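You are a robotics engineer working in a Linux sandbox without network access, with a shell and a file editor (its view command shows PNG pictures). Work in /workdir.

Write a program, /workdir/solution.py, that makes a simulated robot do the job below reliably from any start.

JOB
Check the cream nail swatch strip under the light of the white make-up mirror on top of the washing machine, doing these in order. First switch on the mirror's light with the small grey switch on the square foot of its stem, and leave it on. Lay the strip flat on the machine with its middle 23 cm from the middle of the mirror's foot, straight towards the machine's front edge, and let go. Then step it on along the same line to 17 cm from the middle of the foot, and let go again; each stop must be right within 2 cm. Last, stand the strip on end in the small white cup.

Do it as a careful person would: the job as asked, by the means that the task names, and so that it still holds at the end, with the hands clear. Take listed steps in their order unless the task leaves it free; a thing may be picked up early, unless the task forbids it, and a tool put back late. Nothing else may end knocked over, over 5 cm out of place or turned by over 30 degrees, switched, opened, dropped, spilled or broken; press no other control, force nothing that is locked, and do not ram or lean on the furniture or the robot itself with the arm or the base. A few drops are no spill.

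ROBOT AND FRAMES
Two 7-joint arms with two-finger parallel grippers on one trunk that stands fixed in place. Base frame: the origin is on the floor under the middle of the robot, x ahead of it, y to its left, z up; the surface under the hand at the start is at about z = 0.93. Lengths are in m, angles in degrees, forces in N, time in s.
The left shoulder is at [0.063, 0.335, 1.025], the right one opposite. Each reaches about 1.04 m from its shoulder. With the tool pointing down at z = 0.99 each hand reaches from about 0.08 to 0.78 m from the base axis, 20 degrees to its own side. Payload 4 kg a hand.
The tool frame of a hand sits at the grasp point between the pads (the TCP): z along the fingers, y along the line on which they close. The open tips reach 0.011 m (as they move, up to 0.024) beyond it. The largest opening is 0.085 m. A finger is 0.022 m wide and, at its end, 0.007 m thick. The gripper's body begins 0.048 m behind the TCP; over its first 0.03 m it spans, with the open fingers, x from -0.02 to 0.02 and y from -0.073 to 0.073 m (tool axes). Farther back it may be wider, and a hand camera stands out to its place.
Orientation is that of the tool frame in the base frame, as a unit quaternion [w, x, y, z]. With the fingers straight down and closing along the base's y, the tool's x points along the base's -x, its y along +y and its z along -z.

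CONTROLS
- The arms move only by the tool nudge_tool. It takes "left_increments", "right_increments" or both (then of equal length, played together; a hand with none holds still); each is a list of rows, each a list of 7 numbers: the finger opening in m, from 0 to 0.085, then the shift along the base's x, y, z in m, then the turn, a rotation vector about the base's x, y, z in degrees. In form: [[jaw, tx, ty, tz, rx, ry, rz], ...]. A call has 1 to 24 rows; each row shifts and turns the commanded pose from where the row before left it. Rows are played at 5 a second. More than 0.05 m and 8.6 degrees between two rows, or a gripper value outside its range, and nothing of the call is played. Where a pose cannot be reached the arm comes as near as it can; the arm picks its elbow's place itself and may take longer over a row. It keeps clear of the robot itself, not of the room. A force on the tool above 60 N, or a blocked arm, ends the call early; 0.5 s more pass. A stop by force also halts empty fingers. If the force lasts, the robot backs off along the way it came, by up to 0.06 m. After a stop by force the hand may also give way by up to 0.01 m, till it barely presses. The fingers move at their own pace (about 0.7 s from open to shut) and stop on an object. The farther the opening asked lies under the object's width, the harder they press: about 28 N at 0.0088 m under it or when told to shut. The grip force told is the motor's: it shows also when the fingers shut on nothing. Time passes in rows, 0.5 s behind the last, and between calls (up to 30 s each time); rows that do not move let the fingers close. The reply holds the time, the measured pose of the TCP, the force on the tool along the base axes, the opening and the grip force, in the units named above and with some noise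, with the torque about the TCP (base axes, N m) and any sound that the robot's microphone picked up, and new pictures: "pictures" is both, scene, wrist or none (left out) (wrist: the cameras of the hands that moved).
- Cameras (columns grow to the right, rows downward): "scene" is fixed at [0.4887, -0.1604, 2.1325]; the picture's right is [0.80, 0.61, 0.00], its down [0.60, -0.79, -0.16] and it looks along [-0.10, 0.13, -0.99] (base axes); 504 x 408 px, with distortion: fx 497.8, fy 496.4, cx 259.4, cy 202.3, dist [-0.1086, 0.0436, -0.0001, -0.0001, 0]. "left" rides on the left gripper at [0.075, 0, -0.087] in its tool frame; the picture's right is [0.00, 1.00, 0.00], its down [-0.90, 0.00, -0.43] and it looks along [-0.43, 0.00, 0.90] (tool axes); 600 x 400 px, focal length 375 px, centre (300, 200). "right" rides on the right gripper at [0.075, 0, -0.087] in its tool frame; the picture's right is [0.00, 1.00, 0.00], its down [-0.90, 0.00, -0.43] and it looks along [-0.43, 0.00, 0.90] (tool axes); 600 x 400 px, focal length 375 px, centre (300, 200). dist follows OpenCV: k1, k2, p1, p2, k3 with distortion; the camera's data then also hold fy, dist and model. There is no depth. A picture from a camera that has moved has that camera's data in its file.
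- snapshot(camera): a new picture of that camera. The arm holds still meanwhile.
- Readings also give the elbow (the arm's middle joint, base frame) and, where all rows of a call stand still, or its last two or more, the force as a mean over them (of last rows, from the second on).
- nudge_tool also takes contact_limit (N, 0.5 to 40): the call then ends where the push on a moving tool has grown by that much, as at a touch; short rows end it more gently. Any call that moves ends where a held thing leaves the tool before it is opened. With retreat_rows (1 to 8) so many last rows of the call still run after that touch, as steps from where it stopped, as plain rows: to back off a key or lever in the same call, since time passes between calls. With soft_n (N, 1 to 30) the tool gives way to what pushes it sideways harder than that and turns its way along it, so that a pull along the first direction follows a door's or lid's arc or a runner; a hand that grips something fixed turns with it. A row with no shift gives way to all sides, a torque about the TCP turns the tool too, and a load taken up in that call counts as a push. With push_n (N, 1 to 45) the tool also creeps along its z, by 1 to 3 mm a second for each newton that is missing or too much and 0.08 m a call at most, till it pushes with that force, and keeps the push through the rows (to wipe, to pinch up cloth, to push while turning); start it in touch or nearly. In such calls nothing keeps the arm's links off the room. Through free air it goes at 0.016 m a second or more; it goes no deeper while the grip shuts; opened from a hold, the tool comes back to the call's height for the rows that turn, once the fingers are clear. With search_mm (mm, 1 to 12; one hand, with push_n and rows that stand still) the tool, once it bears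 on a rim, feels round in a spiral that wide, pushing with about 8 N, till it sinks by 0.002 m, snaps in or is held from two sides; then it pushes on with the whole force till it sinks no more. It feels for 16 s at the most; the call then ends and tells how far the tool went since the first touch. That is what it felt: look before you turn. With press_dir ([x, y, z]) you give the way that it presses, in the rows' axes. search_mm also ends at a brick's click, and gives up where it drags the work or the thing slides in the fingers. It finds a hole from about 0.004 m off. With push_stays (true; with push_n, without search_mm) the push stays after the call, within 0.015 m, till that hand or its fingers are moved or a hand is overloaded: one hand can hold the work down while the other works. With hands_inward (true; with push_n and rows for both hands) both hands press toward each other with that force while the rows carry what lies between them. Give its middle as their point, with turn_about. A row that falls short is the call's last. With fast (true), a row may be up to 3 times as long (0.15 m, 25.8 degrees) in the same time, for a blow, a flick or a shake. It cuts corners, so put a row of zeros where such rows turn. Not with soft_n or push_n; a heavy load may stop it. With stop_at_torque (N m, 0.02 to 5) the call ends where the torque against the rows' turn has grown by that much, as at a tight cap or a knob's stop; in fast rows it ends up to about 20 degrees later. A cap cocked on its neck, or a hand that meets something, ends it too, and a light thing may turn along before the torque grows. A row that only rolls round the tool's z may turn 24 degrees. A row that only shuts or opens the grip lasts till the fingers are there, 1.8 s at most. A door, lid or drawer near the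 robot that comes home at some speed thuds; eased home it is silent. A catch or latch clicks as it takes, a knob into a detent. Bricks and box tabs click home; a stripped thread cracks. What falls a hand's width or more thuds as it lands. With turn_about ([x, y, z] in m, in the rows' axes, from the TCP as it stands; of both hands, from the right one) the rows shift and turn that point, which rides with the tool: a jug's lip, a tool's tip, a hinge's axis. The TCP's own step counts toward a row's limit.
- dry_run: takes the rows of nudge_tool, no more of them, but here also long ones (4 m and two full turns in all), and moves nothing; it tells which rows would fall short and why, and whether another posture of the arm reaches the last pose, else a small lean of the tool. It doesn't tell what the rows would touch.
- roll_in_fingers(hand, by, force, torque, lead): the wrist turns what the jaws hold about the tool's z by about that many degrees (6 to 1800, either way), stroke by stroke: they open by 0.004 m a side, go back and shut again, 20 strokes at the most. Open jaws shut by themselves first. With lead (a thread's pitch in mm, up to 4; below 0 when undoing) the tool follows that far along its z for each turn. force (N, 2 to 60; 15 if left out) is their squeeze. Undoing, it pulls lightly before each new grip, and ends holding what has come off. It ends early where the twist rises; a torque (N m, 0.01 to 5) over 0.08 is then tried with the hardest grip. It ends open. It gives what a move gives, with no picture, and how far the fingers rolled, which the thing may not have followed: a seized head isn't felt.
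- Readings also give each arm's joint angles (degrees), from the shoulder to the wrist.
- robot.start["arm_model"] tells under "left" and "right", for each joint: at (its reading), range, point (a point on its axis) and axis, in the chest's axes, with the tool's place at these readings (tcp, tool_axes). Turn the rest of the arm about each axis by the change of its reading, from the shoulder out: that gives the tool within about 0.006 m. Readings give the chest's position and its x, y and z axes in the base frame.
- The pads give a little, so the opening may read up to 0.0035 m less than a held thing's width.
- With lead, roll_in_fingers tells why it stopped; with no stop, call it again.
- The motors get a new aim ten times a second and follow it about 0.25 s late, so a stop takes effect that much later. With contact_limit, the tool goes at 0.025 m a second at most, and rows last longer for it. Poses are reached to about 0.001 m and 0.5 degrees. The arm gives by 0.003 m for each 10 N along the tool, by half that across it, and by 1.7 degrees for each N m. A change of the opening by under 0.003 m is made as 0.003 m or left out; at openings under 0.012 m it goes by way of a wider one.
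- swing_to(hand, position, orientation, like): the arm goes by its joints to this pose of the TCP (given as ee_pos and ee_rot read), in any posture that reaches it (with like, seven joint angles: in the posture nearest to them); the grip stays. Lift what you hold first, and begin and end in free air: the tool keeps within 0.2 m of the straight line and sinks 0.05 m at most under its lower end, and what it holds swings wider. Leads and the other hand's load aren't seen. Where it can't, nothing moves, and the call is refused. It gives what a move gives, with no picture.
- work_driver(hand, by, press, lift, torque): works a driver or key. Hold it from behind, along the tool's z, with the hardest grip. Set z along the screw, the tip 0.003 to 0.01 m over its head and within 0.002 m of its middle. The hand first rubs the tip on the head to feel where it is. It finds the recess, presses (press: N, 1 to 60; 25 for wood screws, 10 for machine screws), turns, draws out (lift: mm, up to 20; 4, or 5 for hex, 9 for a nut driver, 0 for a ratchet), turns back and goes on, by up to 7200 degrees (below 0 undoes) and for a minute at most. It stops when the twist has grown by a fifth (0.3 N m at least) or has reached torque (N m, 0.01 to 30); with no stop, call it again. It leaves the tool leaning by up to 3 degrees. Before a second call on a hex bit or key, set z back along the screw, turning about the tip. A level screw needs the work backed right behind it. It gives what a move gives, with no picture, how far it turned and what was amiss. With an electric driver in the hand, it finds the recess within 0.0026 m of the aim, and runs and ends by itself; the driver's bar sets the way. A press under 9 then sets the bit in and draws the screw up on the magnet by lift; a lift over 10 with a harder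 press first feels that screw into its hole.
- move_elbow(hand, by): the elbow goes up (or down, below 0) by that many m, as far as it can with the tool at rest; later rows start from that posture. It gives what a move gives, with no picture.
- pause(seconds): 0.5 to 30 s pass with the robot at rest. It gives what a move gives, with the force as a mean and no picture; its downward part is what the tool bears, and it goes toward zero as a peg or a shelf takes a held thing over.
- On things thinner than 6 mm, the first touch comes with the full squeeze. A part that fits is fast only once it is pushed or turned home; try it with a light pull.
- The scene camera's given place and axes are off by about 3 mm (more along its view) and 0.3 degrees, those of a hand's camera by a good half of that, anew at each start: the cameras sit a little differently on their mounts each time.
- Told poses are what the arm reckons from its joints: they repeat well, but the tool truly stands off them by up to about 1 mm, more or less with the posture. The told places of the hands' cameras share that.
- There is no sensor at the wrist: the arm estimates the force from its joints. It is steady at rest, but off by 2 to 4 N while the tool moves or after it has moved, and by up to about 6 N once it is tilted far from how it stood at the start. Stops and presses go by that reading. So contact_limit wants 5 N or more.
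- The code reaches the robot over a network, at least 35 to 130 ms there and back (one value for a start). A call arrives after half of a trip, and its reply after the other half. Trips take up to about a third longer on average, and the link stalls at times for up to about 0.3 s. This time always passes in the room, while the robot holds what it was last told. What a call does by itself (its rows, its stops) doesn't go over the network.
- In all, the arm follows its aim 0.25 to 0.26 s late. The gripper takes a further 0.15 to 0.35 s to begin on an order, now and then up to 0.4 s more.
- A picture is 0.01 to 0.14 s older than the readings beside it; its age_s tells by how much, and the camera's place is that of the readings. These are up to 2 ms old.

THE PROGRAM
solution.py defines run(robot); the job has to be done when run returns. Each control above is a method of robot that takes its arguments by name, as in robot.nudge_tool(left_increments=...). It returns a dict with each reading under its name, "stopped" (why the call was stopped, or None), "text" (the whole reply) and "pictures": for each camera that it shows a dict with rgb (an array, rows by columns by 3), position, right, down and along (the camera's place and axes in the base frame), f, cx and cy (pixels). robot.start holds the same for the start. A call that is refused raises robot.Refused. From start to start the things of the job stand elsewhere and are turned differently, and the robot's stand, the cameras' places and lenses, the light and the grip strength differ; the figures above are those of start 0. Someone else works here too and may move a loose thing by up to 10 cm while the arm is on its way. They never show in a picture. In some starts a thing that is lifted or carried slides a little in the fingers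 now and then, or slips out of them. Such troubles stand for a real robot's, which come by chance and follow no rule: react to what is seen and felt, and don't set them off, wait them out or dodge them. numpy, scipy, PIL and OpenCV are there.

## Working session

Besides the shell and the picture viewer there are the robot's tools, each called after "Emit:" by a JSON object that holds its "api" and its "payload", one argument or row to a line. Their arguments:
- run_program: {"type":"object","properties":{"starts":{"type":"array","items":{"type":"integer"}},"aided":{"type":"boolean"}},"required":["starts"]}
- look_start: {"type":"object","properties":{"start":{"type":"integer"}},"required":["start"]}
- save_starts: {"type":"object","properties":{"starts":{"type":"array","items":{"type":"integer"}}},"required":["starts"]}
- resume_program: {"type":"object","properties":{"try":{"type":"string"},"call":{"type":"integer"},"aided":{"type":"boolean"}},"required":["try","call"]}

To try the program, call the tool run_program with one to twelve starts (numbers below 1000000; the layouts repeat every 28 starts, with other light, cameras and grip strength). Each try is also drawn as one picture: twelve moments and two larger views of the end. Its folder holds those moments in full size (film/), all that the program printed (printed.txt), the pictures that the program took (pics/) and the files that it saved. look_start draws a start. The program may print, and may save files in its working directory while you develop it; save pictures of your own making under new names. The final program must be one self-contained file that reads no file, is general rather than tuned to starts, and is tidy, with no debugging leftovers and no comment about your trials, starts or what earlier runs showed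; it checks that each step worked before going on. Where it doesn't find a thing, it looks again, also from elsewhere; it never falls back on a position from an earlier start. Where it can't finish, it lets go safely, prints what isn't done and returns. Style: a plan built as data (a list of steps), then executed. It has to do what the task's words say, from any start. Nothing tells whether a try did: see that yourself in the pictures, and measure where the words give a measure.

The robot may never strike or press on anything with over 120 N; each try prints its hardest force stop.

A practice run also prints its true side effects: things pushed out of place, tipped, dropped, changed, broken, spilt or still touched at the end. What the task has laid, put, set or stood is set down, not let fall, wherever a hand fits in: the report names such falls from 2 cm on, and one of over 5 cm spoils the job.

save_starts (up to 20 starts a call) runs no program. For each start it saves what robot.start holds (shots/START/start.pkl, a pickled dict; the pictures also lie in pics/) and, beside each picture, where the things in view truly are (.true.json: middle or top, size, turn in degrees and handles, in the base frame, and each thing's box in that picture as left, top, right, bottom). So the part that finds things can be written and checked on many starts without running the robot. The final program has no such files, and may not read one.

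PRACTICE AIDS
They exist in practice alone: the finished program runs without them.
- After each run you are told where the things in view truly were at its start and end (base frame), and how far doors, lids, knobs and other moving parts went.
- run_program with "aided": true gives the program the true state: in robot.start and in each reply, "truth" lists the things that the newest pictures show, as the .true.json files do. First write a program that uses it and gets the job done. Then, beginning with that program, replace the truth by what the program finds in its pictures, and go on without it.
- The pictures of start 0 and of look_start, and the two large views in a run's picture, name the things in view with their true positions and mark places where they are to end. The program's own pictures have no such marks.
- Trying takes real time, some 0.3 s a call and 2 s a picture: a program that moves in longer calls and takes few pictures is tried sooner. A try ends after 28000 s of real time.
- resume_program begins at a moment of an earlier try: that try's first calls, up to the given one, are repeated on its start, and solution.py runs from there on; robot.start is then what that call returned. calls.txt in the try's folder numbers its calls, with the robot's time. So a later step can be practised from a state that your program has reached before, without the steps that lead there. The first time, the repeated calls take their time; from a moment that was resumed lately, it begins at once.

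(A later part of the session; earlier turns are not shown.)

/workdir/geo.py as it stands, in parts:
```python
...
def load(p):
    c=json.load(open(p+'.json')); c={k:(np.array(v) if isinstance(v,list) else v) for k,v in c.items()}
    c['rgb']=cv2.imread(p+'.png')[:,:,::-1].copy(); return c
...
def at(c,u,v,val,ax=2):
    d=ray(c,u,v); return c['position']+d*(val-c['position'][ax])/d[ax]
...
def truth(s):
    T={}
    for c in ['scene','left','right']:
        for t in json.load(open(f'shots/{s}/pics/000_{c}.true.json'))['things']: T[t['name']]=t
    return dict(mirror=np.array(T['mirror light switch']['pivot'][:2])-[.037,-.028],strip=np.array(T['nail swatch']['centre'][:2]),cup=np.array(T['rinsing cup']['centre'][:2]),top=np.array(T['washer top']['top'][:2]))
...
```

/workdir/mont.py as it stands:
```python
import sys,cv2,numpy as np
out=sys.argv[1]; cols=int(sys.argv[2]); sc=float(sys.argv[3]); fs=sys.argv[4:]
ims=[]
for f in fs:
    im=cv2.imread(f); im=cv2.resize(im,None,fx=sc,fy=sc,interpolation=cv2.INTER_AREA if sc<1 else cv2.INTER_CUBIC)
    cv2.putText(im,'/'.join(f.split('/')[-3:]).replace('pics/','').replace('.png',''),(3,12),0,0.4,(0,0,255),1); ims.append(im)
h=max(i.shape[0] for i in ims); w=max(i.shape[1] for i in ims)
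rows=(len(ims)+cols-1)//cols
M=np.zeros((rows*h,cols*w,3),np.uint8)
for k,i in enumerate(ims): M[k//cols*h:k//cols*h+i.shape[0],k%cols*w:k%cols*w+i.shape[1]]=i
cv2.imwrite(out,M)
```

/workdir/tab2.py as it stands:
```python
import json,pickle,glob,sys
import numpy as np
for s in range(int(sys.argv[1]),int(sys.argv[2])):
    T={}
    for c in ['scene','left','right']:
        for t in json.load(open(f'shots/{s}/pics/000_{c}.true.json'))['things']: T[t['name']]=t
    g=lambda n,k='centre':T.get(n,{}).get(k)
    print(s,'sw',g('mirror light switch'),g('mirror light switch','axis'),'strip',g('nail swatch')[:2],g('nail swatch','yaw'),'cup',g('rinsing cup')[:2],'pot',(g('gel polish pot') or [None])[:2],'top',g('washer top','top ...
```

View /workdir/start0/pics/000_scene.png

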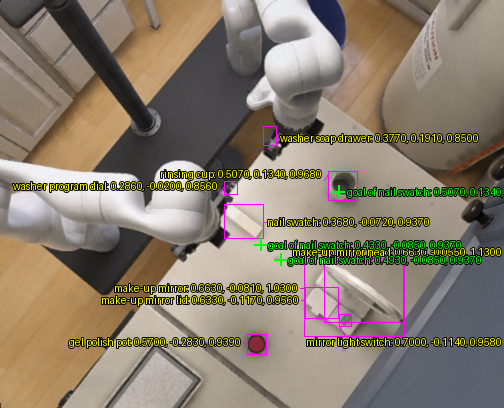

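```bash
cd /workdir; export OMP_NUM_THREADS=1; python mont.py m1.png 3 1 runs/004_start0/pics/044_right.png runs/004_start0/pics/047_right.png runs/004_start0/pics/053_right.png shots/3/pics/000_left.png shots/3/pics/000_right.png shots/13/pics/000_left.png; python tab2.py 0 28; python - <<'E'
import pickle
st=pickle.load(open('shots/0/start.pkl','rb'))
for k,v in st.items():
    if k=='pictures':
        for kk,p in v.items(): print(kk,{a:b for a,b in p.items() if a!='rgb'})
    else: print(k,v)
E
```

```text
0 sw [0.7, -0.114, 0.958] [-1.0, 0.0, 0.0] strip [0.368, -0.072] 90.0 cup [0.507, 0.134] pot [0.57, -0.283] top [0.625, -0.025, 0.93] []
1 sw [0.748, -0.02, 0.958] [-1.0, 0.0, 0.0] strip [0.428, -0.126] 90.0 cup [0.457, 0.168] pot [None] top [0.625, 0.025, 0.93] []
2 sw [0.716, 0.011, 0.958] [-1.0, 0.0, 0.0] strip [0.587, -0.238] 90.0 cup [0.341, 0.082] pot [0.532, -0.36] top [0.625, -0.075, 0.93] []
3 sw [0.94, -0.098, 0.958] [-1.0, 0.0, 0.0] strip [0.549, -0.33] 90.0 cup [0.453, 0.216] pot [0.67, -0.208] top [0.725, -0.025, 0.93] []
4 sw [0.904, -0.075, 0.958] [-1.0, 0.0, 0.0] strip [0.779, -0.194] 90.0 cup [0.834, 0.167] pot [None] top [0.675, -0.025, 0.93] []
5 sw [0.708, 0.168, 0.958] [-1.0, 0.0, 0.0] strip [0.356, -0.311] 90.0 cup [0.406, -0.065] pot [0.531, -0.31] top [0.625, -0.025, 0.93] []
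6 sw [0.682, -0.107, 0.958] [-1.0, 0.0, 0.0] strip [0.408, -0.264] 90.0 cup [0.448, 0.135] pot [None] top [0.675, -0.025, 0.93] []
7 sw [0.909, 0.003, 0.958] [-1.0, 0.0, 0.0] strip [0.479, -0.243] 90.0 cup [0.489, 0.308] pot [0.671, -0.26] top [0.675, 0.025, 0.93] []
8 sw [0.919, -0.045, 0.958] [-1.0, 0.0, 0.0] strip [0.439, 0.079] 90.0 cup [0.584, 0.1] pot [0.663, -0.26] top [0.675, 0.025, 0.93] []
9 sw [0.777, -0.159, 0.958] [-1.0, 0.0, 0.0] strip [0.516, -0.217] 90.0 cup [0.534, 0.099] pot [0.607, -0.31] top [0.625, -0.025, 0.93] []
10 sw [0.891, -0.113, 0.958] [-1.0, 0.0, 0.0] strip [0.526, -0.194] 90.0 cup [0.779, 0.148] pot [None] top [0.725, -0.025, 0.93] []
11 sw [0.775, 0.012, 0.958] [-1.0, 0.0, 0.0] strip [0.418, -0.206] 90.0 cup [0.652, 0.167] pot [None] top [0.675, -0.025, 0.93] []
12 sw [0.712, -0.001, 0.958] [-1.0, 0.0, 0.0] strip [0.52, -0.051] 90.0 cup [0.461, 0.158] pot [0.611, -0.31] top [0.625, -0.025, 0.93] []
13 sw [0.684, -0.096, 0.958] [-1.0, 0.0, 0.0] strip [0.633, -0.155] 90.0 cup [0.436, 0.208] pot [None] top [0.675, -0.025, 0.93] []
14 sw [0.709, 0.011, 0.958] [-1.0, 0.0, 0.0] strip [0.544, -0.283] 90.0 cup [0.564, 0.261] pot [0.62, -0.215] top [0.675, -0.025, 0.93] []
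15 sw [0.78, -0.113, 0.958] [-1.0, 0.0, 0.0] strip [0.526, -0.113] 90.0 cup [0.652, 0.18] pot [0.62, -0.223] top [0.675, 0.025, 0.93] []
16 sw [0.766, 0.051, 0.958] [-1.0, 0.0, 0.0] strip [0.502, -0.14] 90.0 cup [0.786, 0.27] pot [None] top [0.675, -0.025, 0.93] []
17 sw [0.739, -0.021, 0.958] [-1.0, 0.0, 0.0] strip [0.348, -0.25] 90.0 cup [0.359, 0.081] pot [0.521, -0.31] top [0.625, -0.025, 0.93] []
18 sw [0.793, -0.038, 0.958] [-1.0, 0.0, 0.0] strip [0.578, -0.234] 90.0 cup [0.378, -0.024] pot [0.667, -0.31] top [0.675, -0.025, 0.93] []
19 sw [0.818, -0.123, 0.958] [-1.0, 0.0, 0.0] strip [0.44, -0.041] 90.0 cup [0.498, 0.135] pot [0.57, -0.265] top [0.625, -0.075, 0.93] []
20 sw [0.665, -0.197, 0.958] [-1.0, 0.0, 0.0] strip [0.558, -0.021] 90.0 cup [0.486, 0.107] pot [0.667, -0.31] top [0.675, -0.025, 0.93] []
21 sw [0.695, 0.08, 0.958] [-1.0, 0.0, 0.0] strip [0.464, 0.032] 90.0 cup [0.331, 0.151] pot [0.519, -0.26] top [0.625, 0.025, 0.93] []
22 sw [0.663, 0.075, 0.958] [-1.0, 0.0, 0.0] strip [0.361, -0.307] 90.0 cup [0.608, 0.228] pot [0.57, -0.233] top [0.625, -0.025, 0.93] []
23 sw [0.877, -0.17, 0.958] [-1.0, 0.0, 0.0] strip [0.55, -0.135] 90.0 cup [0.456, 0.1] pot [None] top [0.725, -0.025, 0.93] []
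24 sw [0.717, 0.082, 0.958] [-1.0, 0.0, 0.0] strip [0.402, -0.006] 90.0 cup [0.367, 0.225] pot [0.57, -0.305] top [0.625, -0.075, 0.93] []
25 sw [0.89, -0.073, 0.958] [-1.0, 0.0, 0.0] strip [0.426, -0.252] 90.0 cup [0.657, 0.158] pot [None] top [0.675, -0.075, 0.93] []
26 sw [0.872, 0.004, 0.958] [-1.0, 0.0, 0.0] strip [0.646, -0.096] 90.0 cup [0.544, 0.308] pot [None] top [0.725, 0.025, 0.93] []
27 sw [0.901, -0.055, 0.958] [-1.0, 0.0, 0.0] strip [0.523, -0.091] 90.0 cup [0.481, 0.124] pot [0.64, -0.31] top [0.625, -0.025, 0.93] []
stopped None
text t: 0.0
left_ee_pos: [0.3621, 0.1014, 1.1962]
left_ee_rot: [0.0, 0.0, 1.0, 0.0]
left_wrist_force: [0.0, 0.0, 0.0]
left_torque: [0.0, 0.0, 0.0]
left_gripper_width: 0.0851
left_gripper_force: 0.0
left_joint angles: [32.2, 10.0, -6.1, 67.8, 1.1, 102.2, 142.0]
left_elbow: [0.1241, 0.2962, 1.4389]
right_ee_pos: [0.3466, -0.146, 1.1969]
right_ee_rot: [0.0, 0.002, 1.0, 0.0]
right_wrist_force: [0.0, 0.0, 0.0]
right_torque: [0.0, 0.0, 0.0]
right_gripper_width: 0.0851
right_gripper_force: 0.1
right_joint angles: [32.0, 4.5, -0.5, 74.2, 0.0, 101.4, 147.3]
right_elbow: [0.0909, -0.3168, 1.4441]
chest position: [0.0001, 0.0, 1.0249]
chest axes: [[1.0, 0.0, 0.0], [0.0, 1.0, 0.0], [0.0, 0.0, 1.0]]
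t 0.0
left_ee_pos [0.3621, 0.1014, 1.1962]
left_ee_rot [0.0, 0.0, 1.0, 0.0]
left_wrist_force [0.0, 0.0, 0.0]
left_torque [0.0, 0.0, 0.0]
left_gripper_width 0.0851
left_gripper_force 0.0
left_joint angles [32.2, 10.0, -6.1, 67.8, 1.1, 102.2, 142.0]
left_elbow [0.1241, 0.2962, 1.4389]
right_ee_pos [0.3466, -0.146, 1.1969]
right_ee_rot [0.0, 0.002, 1.0, 0.0]
right_wrist_force [0.0, 0.0, 0.0]
right_torque [0.0, 0.0, 0.0]
right_gripper_width 0.0851
right_gripper_force 0.1
right_joint angles [32.0, 4.5, -0.5, 74.2, 0.0, 101.4, 147.3]
right_elbow [0.0909, -0.3168, 1.4441]
chest position [0.0001, 0.0, 1.0249]
chest axes [[1.0, 0.0, 0.0], [0.0, 1.0, 0.0], [0.0, 0.0, 1.0]]
scene {'position': array([ 0.4887, -0.1604,  2.1325]), 'right': array([0.7959, 0.6054, 0.    ]), 'down': array([ 0.5974, -0.7854, -0.1622]), 'along': array([-0.0982,  0.1291, -0.9868]), 'f': 497.8, 'cx': 259.4, 'cy': 202.3, 'fy': 496.4, 'dist': array([-1.086e-01,  4.360e-02, -1.000e-04, -1.000e-04,  0.000e+00]), 'model': 'radial', 'age_s': 0.05}
right {'position': array([ 0.2726, -0.1459,  1.2844]), 'right': array([ 0.0029,  1.    , -0.0013]), 'down': array([ 0.9031, -0.002 ,  0.4293]), 'along': array([ 0.4293, -0.0025, -0.9031]), 'f': 375.4, 'cx': 300.0, 'cy': 200.0, 'age_s': 0.049}
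left {'position': array([0.2866, 0.1013, 1.2832]), 'right': array([-5.e-04,  1.e+00, -8.e-04]), 'down': array([9.030e-01, 8.000e-04, 4.297e-01]), 'along': array([ 4.297e-01, -4.000e-04, -9.030e-01]), 'f': 375.4, 'cx': 300.0, 'cy': 200.0, 'age_s': 0.04}
arm_model {'left': {'at': [32.2, 10.03, -6.14, 67.84, 1.08, 102.21, 141.97], 'range': [[-175.0, 175.0], [-126.0, 126.0], [-175.0, 175.0], [2.0, 145.0], [-175.0, 175.0], [-117.0, 117.0], [-175.0, 175.0]], 'point': [[0.06, 0.33, -0.1284], [0.0629, 0.3345, 0.0], [0.0973, 0.3204, 0.2072], [0.1243, 0.2959, 0.4145], [0.2809, 0.1654, 0.4586], [0.3623, 0.1015, 0.4809], [0.3622, 0.1014, 0.3135]], 'axis': [[0.0, 0.0, -1.0], [0.5328, 0.8462, 0.0], [0.1473, -0.0928, 0.9847], [0.6189, 0.7853, -0.0186], [0.7701, -0.602, 0.2111], [0.6159, 0.7879, -0.0001], [-0.0004, 0.0001, -1.0]], 'slides': [False, False, False, False, False, False, False], 'tcp': [0.3621, 0.1014, 0.1714], 'tool_axes': [[-1.0, -0.0003, 0.0004], [-0.0003, 1.0, 0.0001], [-0.0004, 0.0001, -1.0]]}, 'right': {'at': [32.02, 4.47, -0.53, 74.15, 0.04, 101.4, 147.28], 'range': [[-175.0, 175.0], [-126.0, 126.0], [-175.0, 175.0], [2.0, 145.0], [-175.0, 175.0], [-117.0, 117.0], [-175.0, 175.0]], 'point': [[0.06, -0.33, -0.1284], [0.0629, -0.3346, 0.0], [0.0801, -0.3313, 0.2097], [0.0906, -0.3172, 0.4195], [0.2594, -0.2019, 0.4606], [0.3469, -0.1459, 0.4815], [0.3467, -0.1458, 0.3141]], 'axis': [[0.0, 0.0, 1.0], [-0.5302, 0.8479, 0.0], [-0.0661, -0.0413, -0.997], [-0.5379, 0.843, 0.0007], [-0.8265, -0.5272, -0.1973], [-0.5378, 0.8431, 0.0], [0.0003, 0.0002, 1.0]], 'slides': [False, False, False, False, False, False, False], 'tcp': [0.3467, -0.1459, 0.172], 'tool_axes': [[-1.0, 0.0032, 0.0003], [0.0032, 1.0, -0.0002], [-0.0003, -0.0002, -1.0]]}}
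```

View /workdir/m1.png

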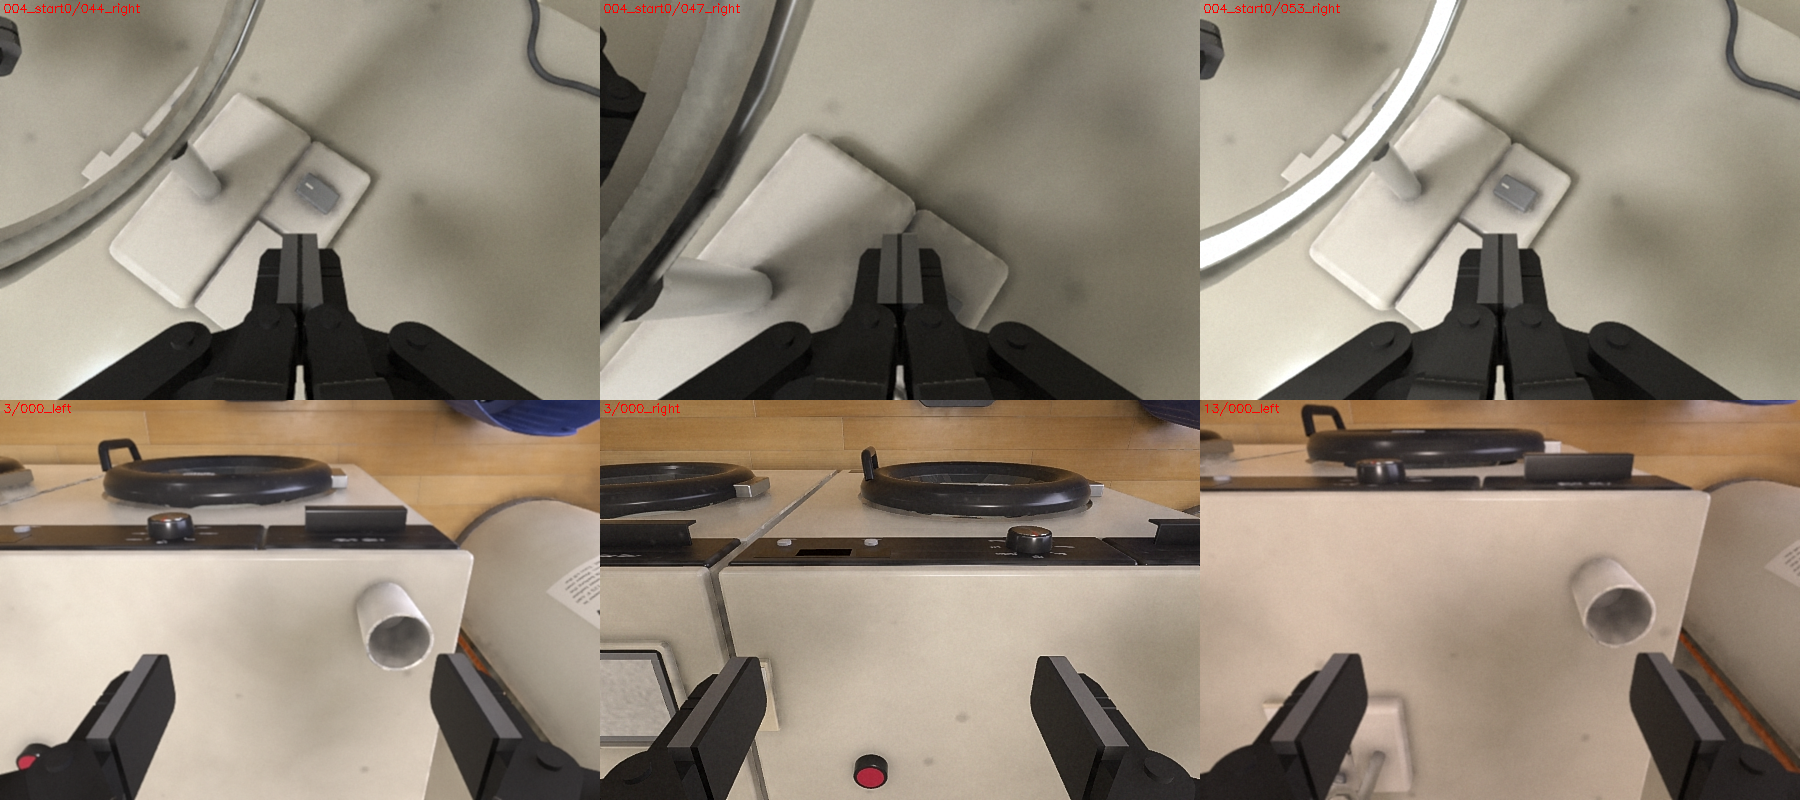

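```bash
cd /workdir; export OMP_NUM_THREADS=1; python - <<'E'
import pickle,numpy as np
from geo import *
np.set_printoptions(precision=3,suppress=True,linewidth=200)
A=[]
for s in range(40):
    st=pickle.load(open(f'shots/{s}/start.pkl','rb')); c=st['pictures']['scene']; T=truth(s)
    A.append(np.r_[c['position'],c['position'][:2]-T['top'],c['along'],c['f'],st['left_ee_pos'],st['right_ee_pos'],st['left_joint angles'][6],st['right_joint angles'][6]])
A=np.array(A); print(A.min(0)); print(A.max(0)); print(A[:6])
c=load('shots/0/pics/000_scene')
for z in (.85,.9,.95): print(z,at(c,146,126,z))
for z in (1.2,1.3,1.4,1.5,1.6): print(z,at(c,55,12,z))
r=pickle.load(open('runs/004_start0/log.pkl','rb'))
for tag,x in r:
    if 't' in x: print(tag,x['t'],x['right_ee_pos'],x['right_joint angles'])
E
cat runs/004_start0/calls.txt | cut -c1-150 | head -20; ls runs/004_start0; python mont.py m1.png 4 1 $(for s in 1 3 4 5 7 8 13 16 20 22 25 27; do echo shots/$s/pics/000_scene.png; done)
```

```text
[  0.185  -0.377   2.018  -0.49   -0.344  -0.151  -0.218  -1.    357.1     0.324   0.052   1.195   0.317  -0.27    1.196 139.    132.5  ]
[  0.568   0.256   2.142  -0.079   0.248   0.354   0.309  -0.931 497.8     0.373   0.28    1.233   0.373  -0.056   1.238 158.2   153.5  ]
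[[  0.489  -0.16    2.132  -0.136  -0.135  -0.098   0.129  -0.987 497.8     0.362   0.101   1.196   0.347  -0.146   1.197 142.    147.3  ]
 [  0.486   0.06    2.118  -0.139   0.035  -0.062  -0.021  -0.998 475.      0.332   0.177   1.222   0.344  -0.151   1.196 150.9   147.8  ]
 [  0.478  -0.377   2.105  -0.147  -0.302  -0.066   0.257  -0.964 431.2     0.347   0.147   1.233   0.333  -0.176   1.196 147.4   150.8  ]
 [  0.429  -0.351   2.074  -0.296  -0.326   0.058   0.309  -0.949 429.7     0.353   0.13    1.196   0.336  -0.171   1.196 145.    150.1  ]
 [  0.488  -0.343   2.018  -0.187  -0.318   0.086   0.271  -0.959 424.8     0.364   0.095   1.196   0.323  -0.195   1.22  142.9   152.4  ]
 [  0.546  -0.171   2.136  -0.079  -0.146  -0.151   0.191  -0.97  497.8     0.324   0.191   1.196   0.364  -0.096   1.196 152.4   142.4  ]]
0.85 [-0.009 -0.011  0.85 ]
0.9 [ 0.01  -0.017  0.9  ]
0.95 [ 0.029 -0.023  0.95 ]
1.2 [-0.191  0.025  1.2  ]
1.3 [-0.118  0.005  1.3  ]
1.4 [-0.045 -0.015  1.4  ]
1.5 [ 0.028 -0.035  1.5  ]
1.6 [ 0.101 -0.055  1.6  ]
swing [25, 5, 0, 80, 0, 90, -30] 9.7 [0.4013, -0.1693, 1.1634] [27.0, 4.9, 2.2, 80.1, -0.2, 89.9, -29.7]
swing [30, 5, 0, 80, 0, 90, -30] 19.0 [0.4013, -0.1693, 1.1635] [27.0, 4.9, 2.2, 80.1, -0.2, 89.9, -29.6]
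go [ 0.36 -0.2   1.15] 20.1 [0.3593, -0.2005, 1.1497] [25.5, 1.5, 2.5, 86.0, -0.1, 92.4, -23.3]
go [0.36 0.12 1.2 ] 22.5 [0.3596, -0.2002, 1.1499] [25.6, 1.6, 2.4, 85.9, -0.1, 92.4, -23.3]
go [0.36 0.06 1.2 ] 24.2 [0.3595, -0.2002, 1.15] [25.6, 1.5, 2.4, 85.9, 0.0, 92.4, -23.3]
go [ 0.36 -0.2   1.15] 25.5 [0.3597, -0.2002, 1.1497] [25.6, 1.8, 2.4, 85.7, 0.0, 92.7, -22.9]
go [ 0.36 -0.2   1.15] 27.3 [0.3598, -0.2006, 1.1498] [25.9, 1.7, 3.0, 85.8, -0.2, 92.6, -68.1]
go [ 0.36 -0.2   1.15] 29.1 [0.3601, -0.1994, 1.1497] [26.4, 1.6, 3.3, 85.9, -0.1, 92.4, -113.0]
go [ 0.36 -0.2   1.15] 30.4 [0.3601, -0.1994, 1.1497] [26.4, 1.6, 3.3, 85.8, -0.2, 92.4, -113.0]
go [ 0.36 -0.2   1.15] 31.7 [0.3598, -0.2007, 1.1501] [26.5, 1.5, 3.2, 86.0, 0.3, 92.4, -113.6]
go [0.33 0.35 1.2 ] 34.8 [0.3598, -0.2007, 1.15] [26.5, 1.5, 3.2, 86.0, 0.3, 92.4, -113.6]
go [ 0.4 -0.2  1.1] 37.7 [0.4009, -0.1994, 1.0993] [20.3, 7.2, -0.7, 89.0, 0.2, 83.9, -20.7]
go [ 0.46  -0.2    0.965] 39.6 [0.4596, -0.2005, 0.9652] [17.8, 19.8, 0.2, 97.8, -0.1, 62.6, -17.8]
go [ 0.46 -0.2   0.94] 41.9 [0.4604, -0.2, 0.9544] [17.9, 20.5, 0.1, 99.0, -0.1, 60.5, -17.8]
go [ 0.46 -0.2   0.98] 42.6 [0.4592, -0.2003, 0.9808] [17.8, 18.6, 0.0, 96.5, -0.1, 64.8, -17.4]
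go [ 0.46  -0.2    0.965] 43.9 [0.4605, -0.1998, 0.9642] [17.9, 20.1, 0.1, 97.6, 0.0, 62.6, -18.0]
go [ 0.46 -0.2   0.94] 46.2 [0.4601, -0.1997, 0.9526] [17.8, 20.6, 0.0, 99.3, -0.1, 60.0, -17.9]
go [ 0.46 -0.2   0.98] 47.0 [0.4598, -0.2001, 0.9801] [18.1, 18.6, 0.0, 96.6, 0.4, 64.5, -17.9]
go [ 0.46  -0.2    0.965] 48.2 [0.4598, -0.2002, 0.9647] [17.7, 19.9, 0.0, 97.9, -0.1, 62.4, -17.8]
go [ 0.46 -0.2   0.94] 50.4 [0.4604, -0.1997, 0.9541] [17.7, 20.6, 0.0, 98.9, -0.1, 60.6, -17.8]
go [ 0.46 -0.2   0.98] 51.2 [0.4594, -0.2009, 0.9798] [17.9, 18.7, 0.0, 96.5, 0.3, 64.6, -17.8]
go [ 0.46  -0.2    0.965] 54.2 [0.4601, -0.2001, 0.9645] [43.7, 5.9, 9.5, 139.3, 99.4, 22.8, -126.9]
go [ 0.46 -0.2   0.94] 56.4 [0.4606, -0.2002, 0.9556] [42.8, 7.9, 8.2, 141.0, 109.3, 24.5, -137.8]
go [ 0.46 -0.2   0.98] 57.3 [0.4598, -0.1998, 0.9794] [44.1, 3.4, 9.4, 137.5, 89.2, 23.1, -115.7]
go [ 0.46  -0.2    0.965] 58.6 [0.4605, -0.2002, 0.9653] [43.5, 5.8, 9.2, 139.6, 101.3, 22.9, -128.7]
go [ 0.46 -0.2   0.94] 60.8 [0.4605, -0.2001, 0.956] [42.6, 7.6, 8.3, 140.8, 108.6, 23.8, -136.8]
go [ 0.46 -0.2   0.98] 61.6 [0.4599, -0.1995, 0.9794] [44.3, 3.7, 9.0, 138.0, 91.4, 23.9, -118.2]
go [ 0.46 -0.2   1.08] 64.8 [0.4597, -0.1999, 1.08] [86.6, -23.8, 59.8, 121.7, 22.6, 32.3, -1.6]
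go [ 0.6416 -0.1429  1.0761] 66.4 [0.6415, -0.143, 1.0762] [144.4, -30.1, 113.7, 93.6, 28.2, 35.6, -0.1]
go [ 0.6943 -0.106   0.9995] 67.7 [0.6942, -0.106, 0.9996] [159.5, -38.4, 128.0, 91.1, 38.2, 26.5, -7.9]
go [ 0.6943 -0.106   0.9755] 71.0 [0.694, -0.1048, 0.9859] [160.4, -39.0, 129.7, 92.4, 39.6, 24.1, -9.3]
go [ 0.6943 -0.106   0.9995] 71.8 [0.6944, -0.108, 0.9985] [158.9, -39.0, 127.0, 90.6, 38.2, 27.5, -7.8]
go [ 0.6416 -0.1429  1.0761] 73.1 [0.6417, -0.1423, 1.0759] [143.9, -30.4, 112.5, 94.2, 30.5, 35.1, -2.3]
go [ 0.36 -0.2   1.15] 75.9 [0.3601, -0.2006, 1.1509] [79.6, -17.9, 27.8, 105.2, 28.8, 75.7, -55.5]
1 9.7 s swing_to
2 19.0 s swing_to
3 20.1 s nudge_tool
4 22.5 s nudge_tool
5 24.2 s nudge_tool
6 24.3 s snapshot
7 25.5 s nudge_tool
8 25.6 s snapshot
9 27.3 s nudge_tool
10 29.1 s nudge_tool
11 29.1 s snapshot
12 30.4 s nudge_tool
13 30.4 s snapshot
14 31.7 s nudge_tool
15 31.7 s snapshot
16 34.8 s nudge_tool
17 37.7 s nudge_tool
18 39.6 s nudge_tool
19 41.9 s nudge_tool
20 42.6 s nudge_tool
calls.txt
film
film.png
log.pkl
pics
printed.txt
solution.py
```

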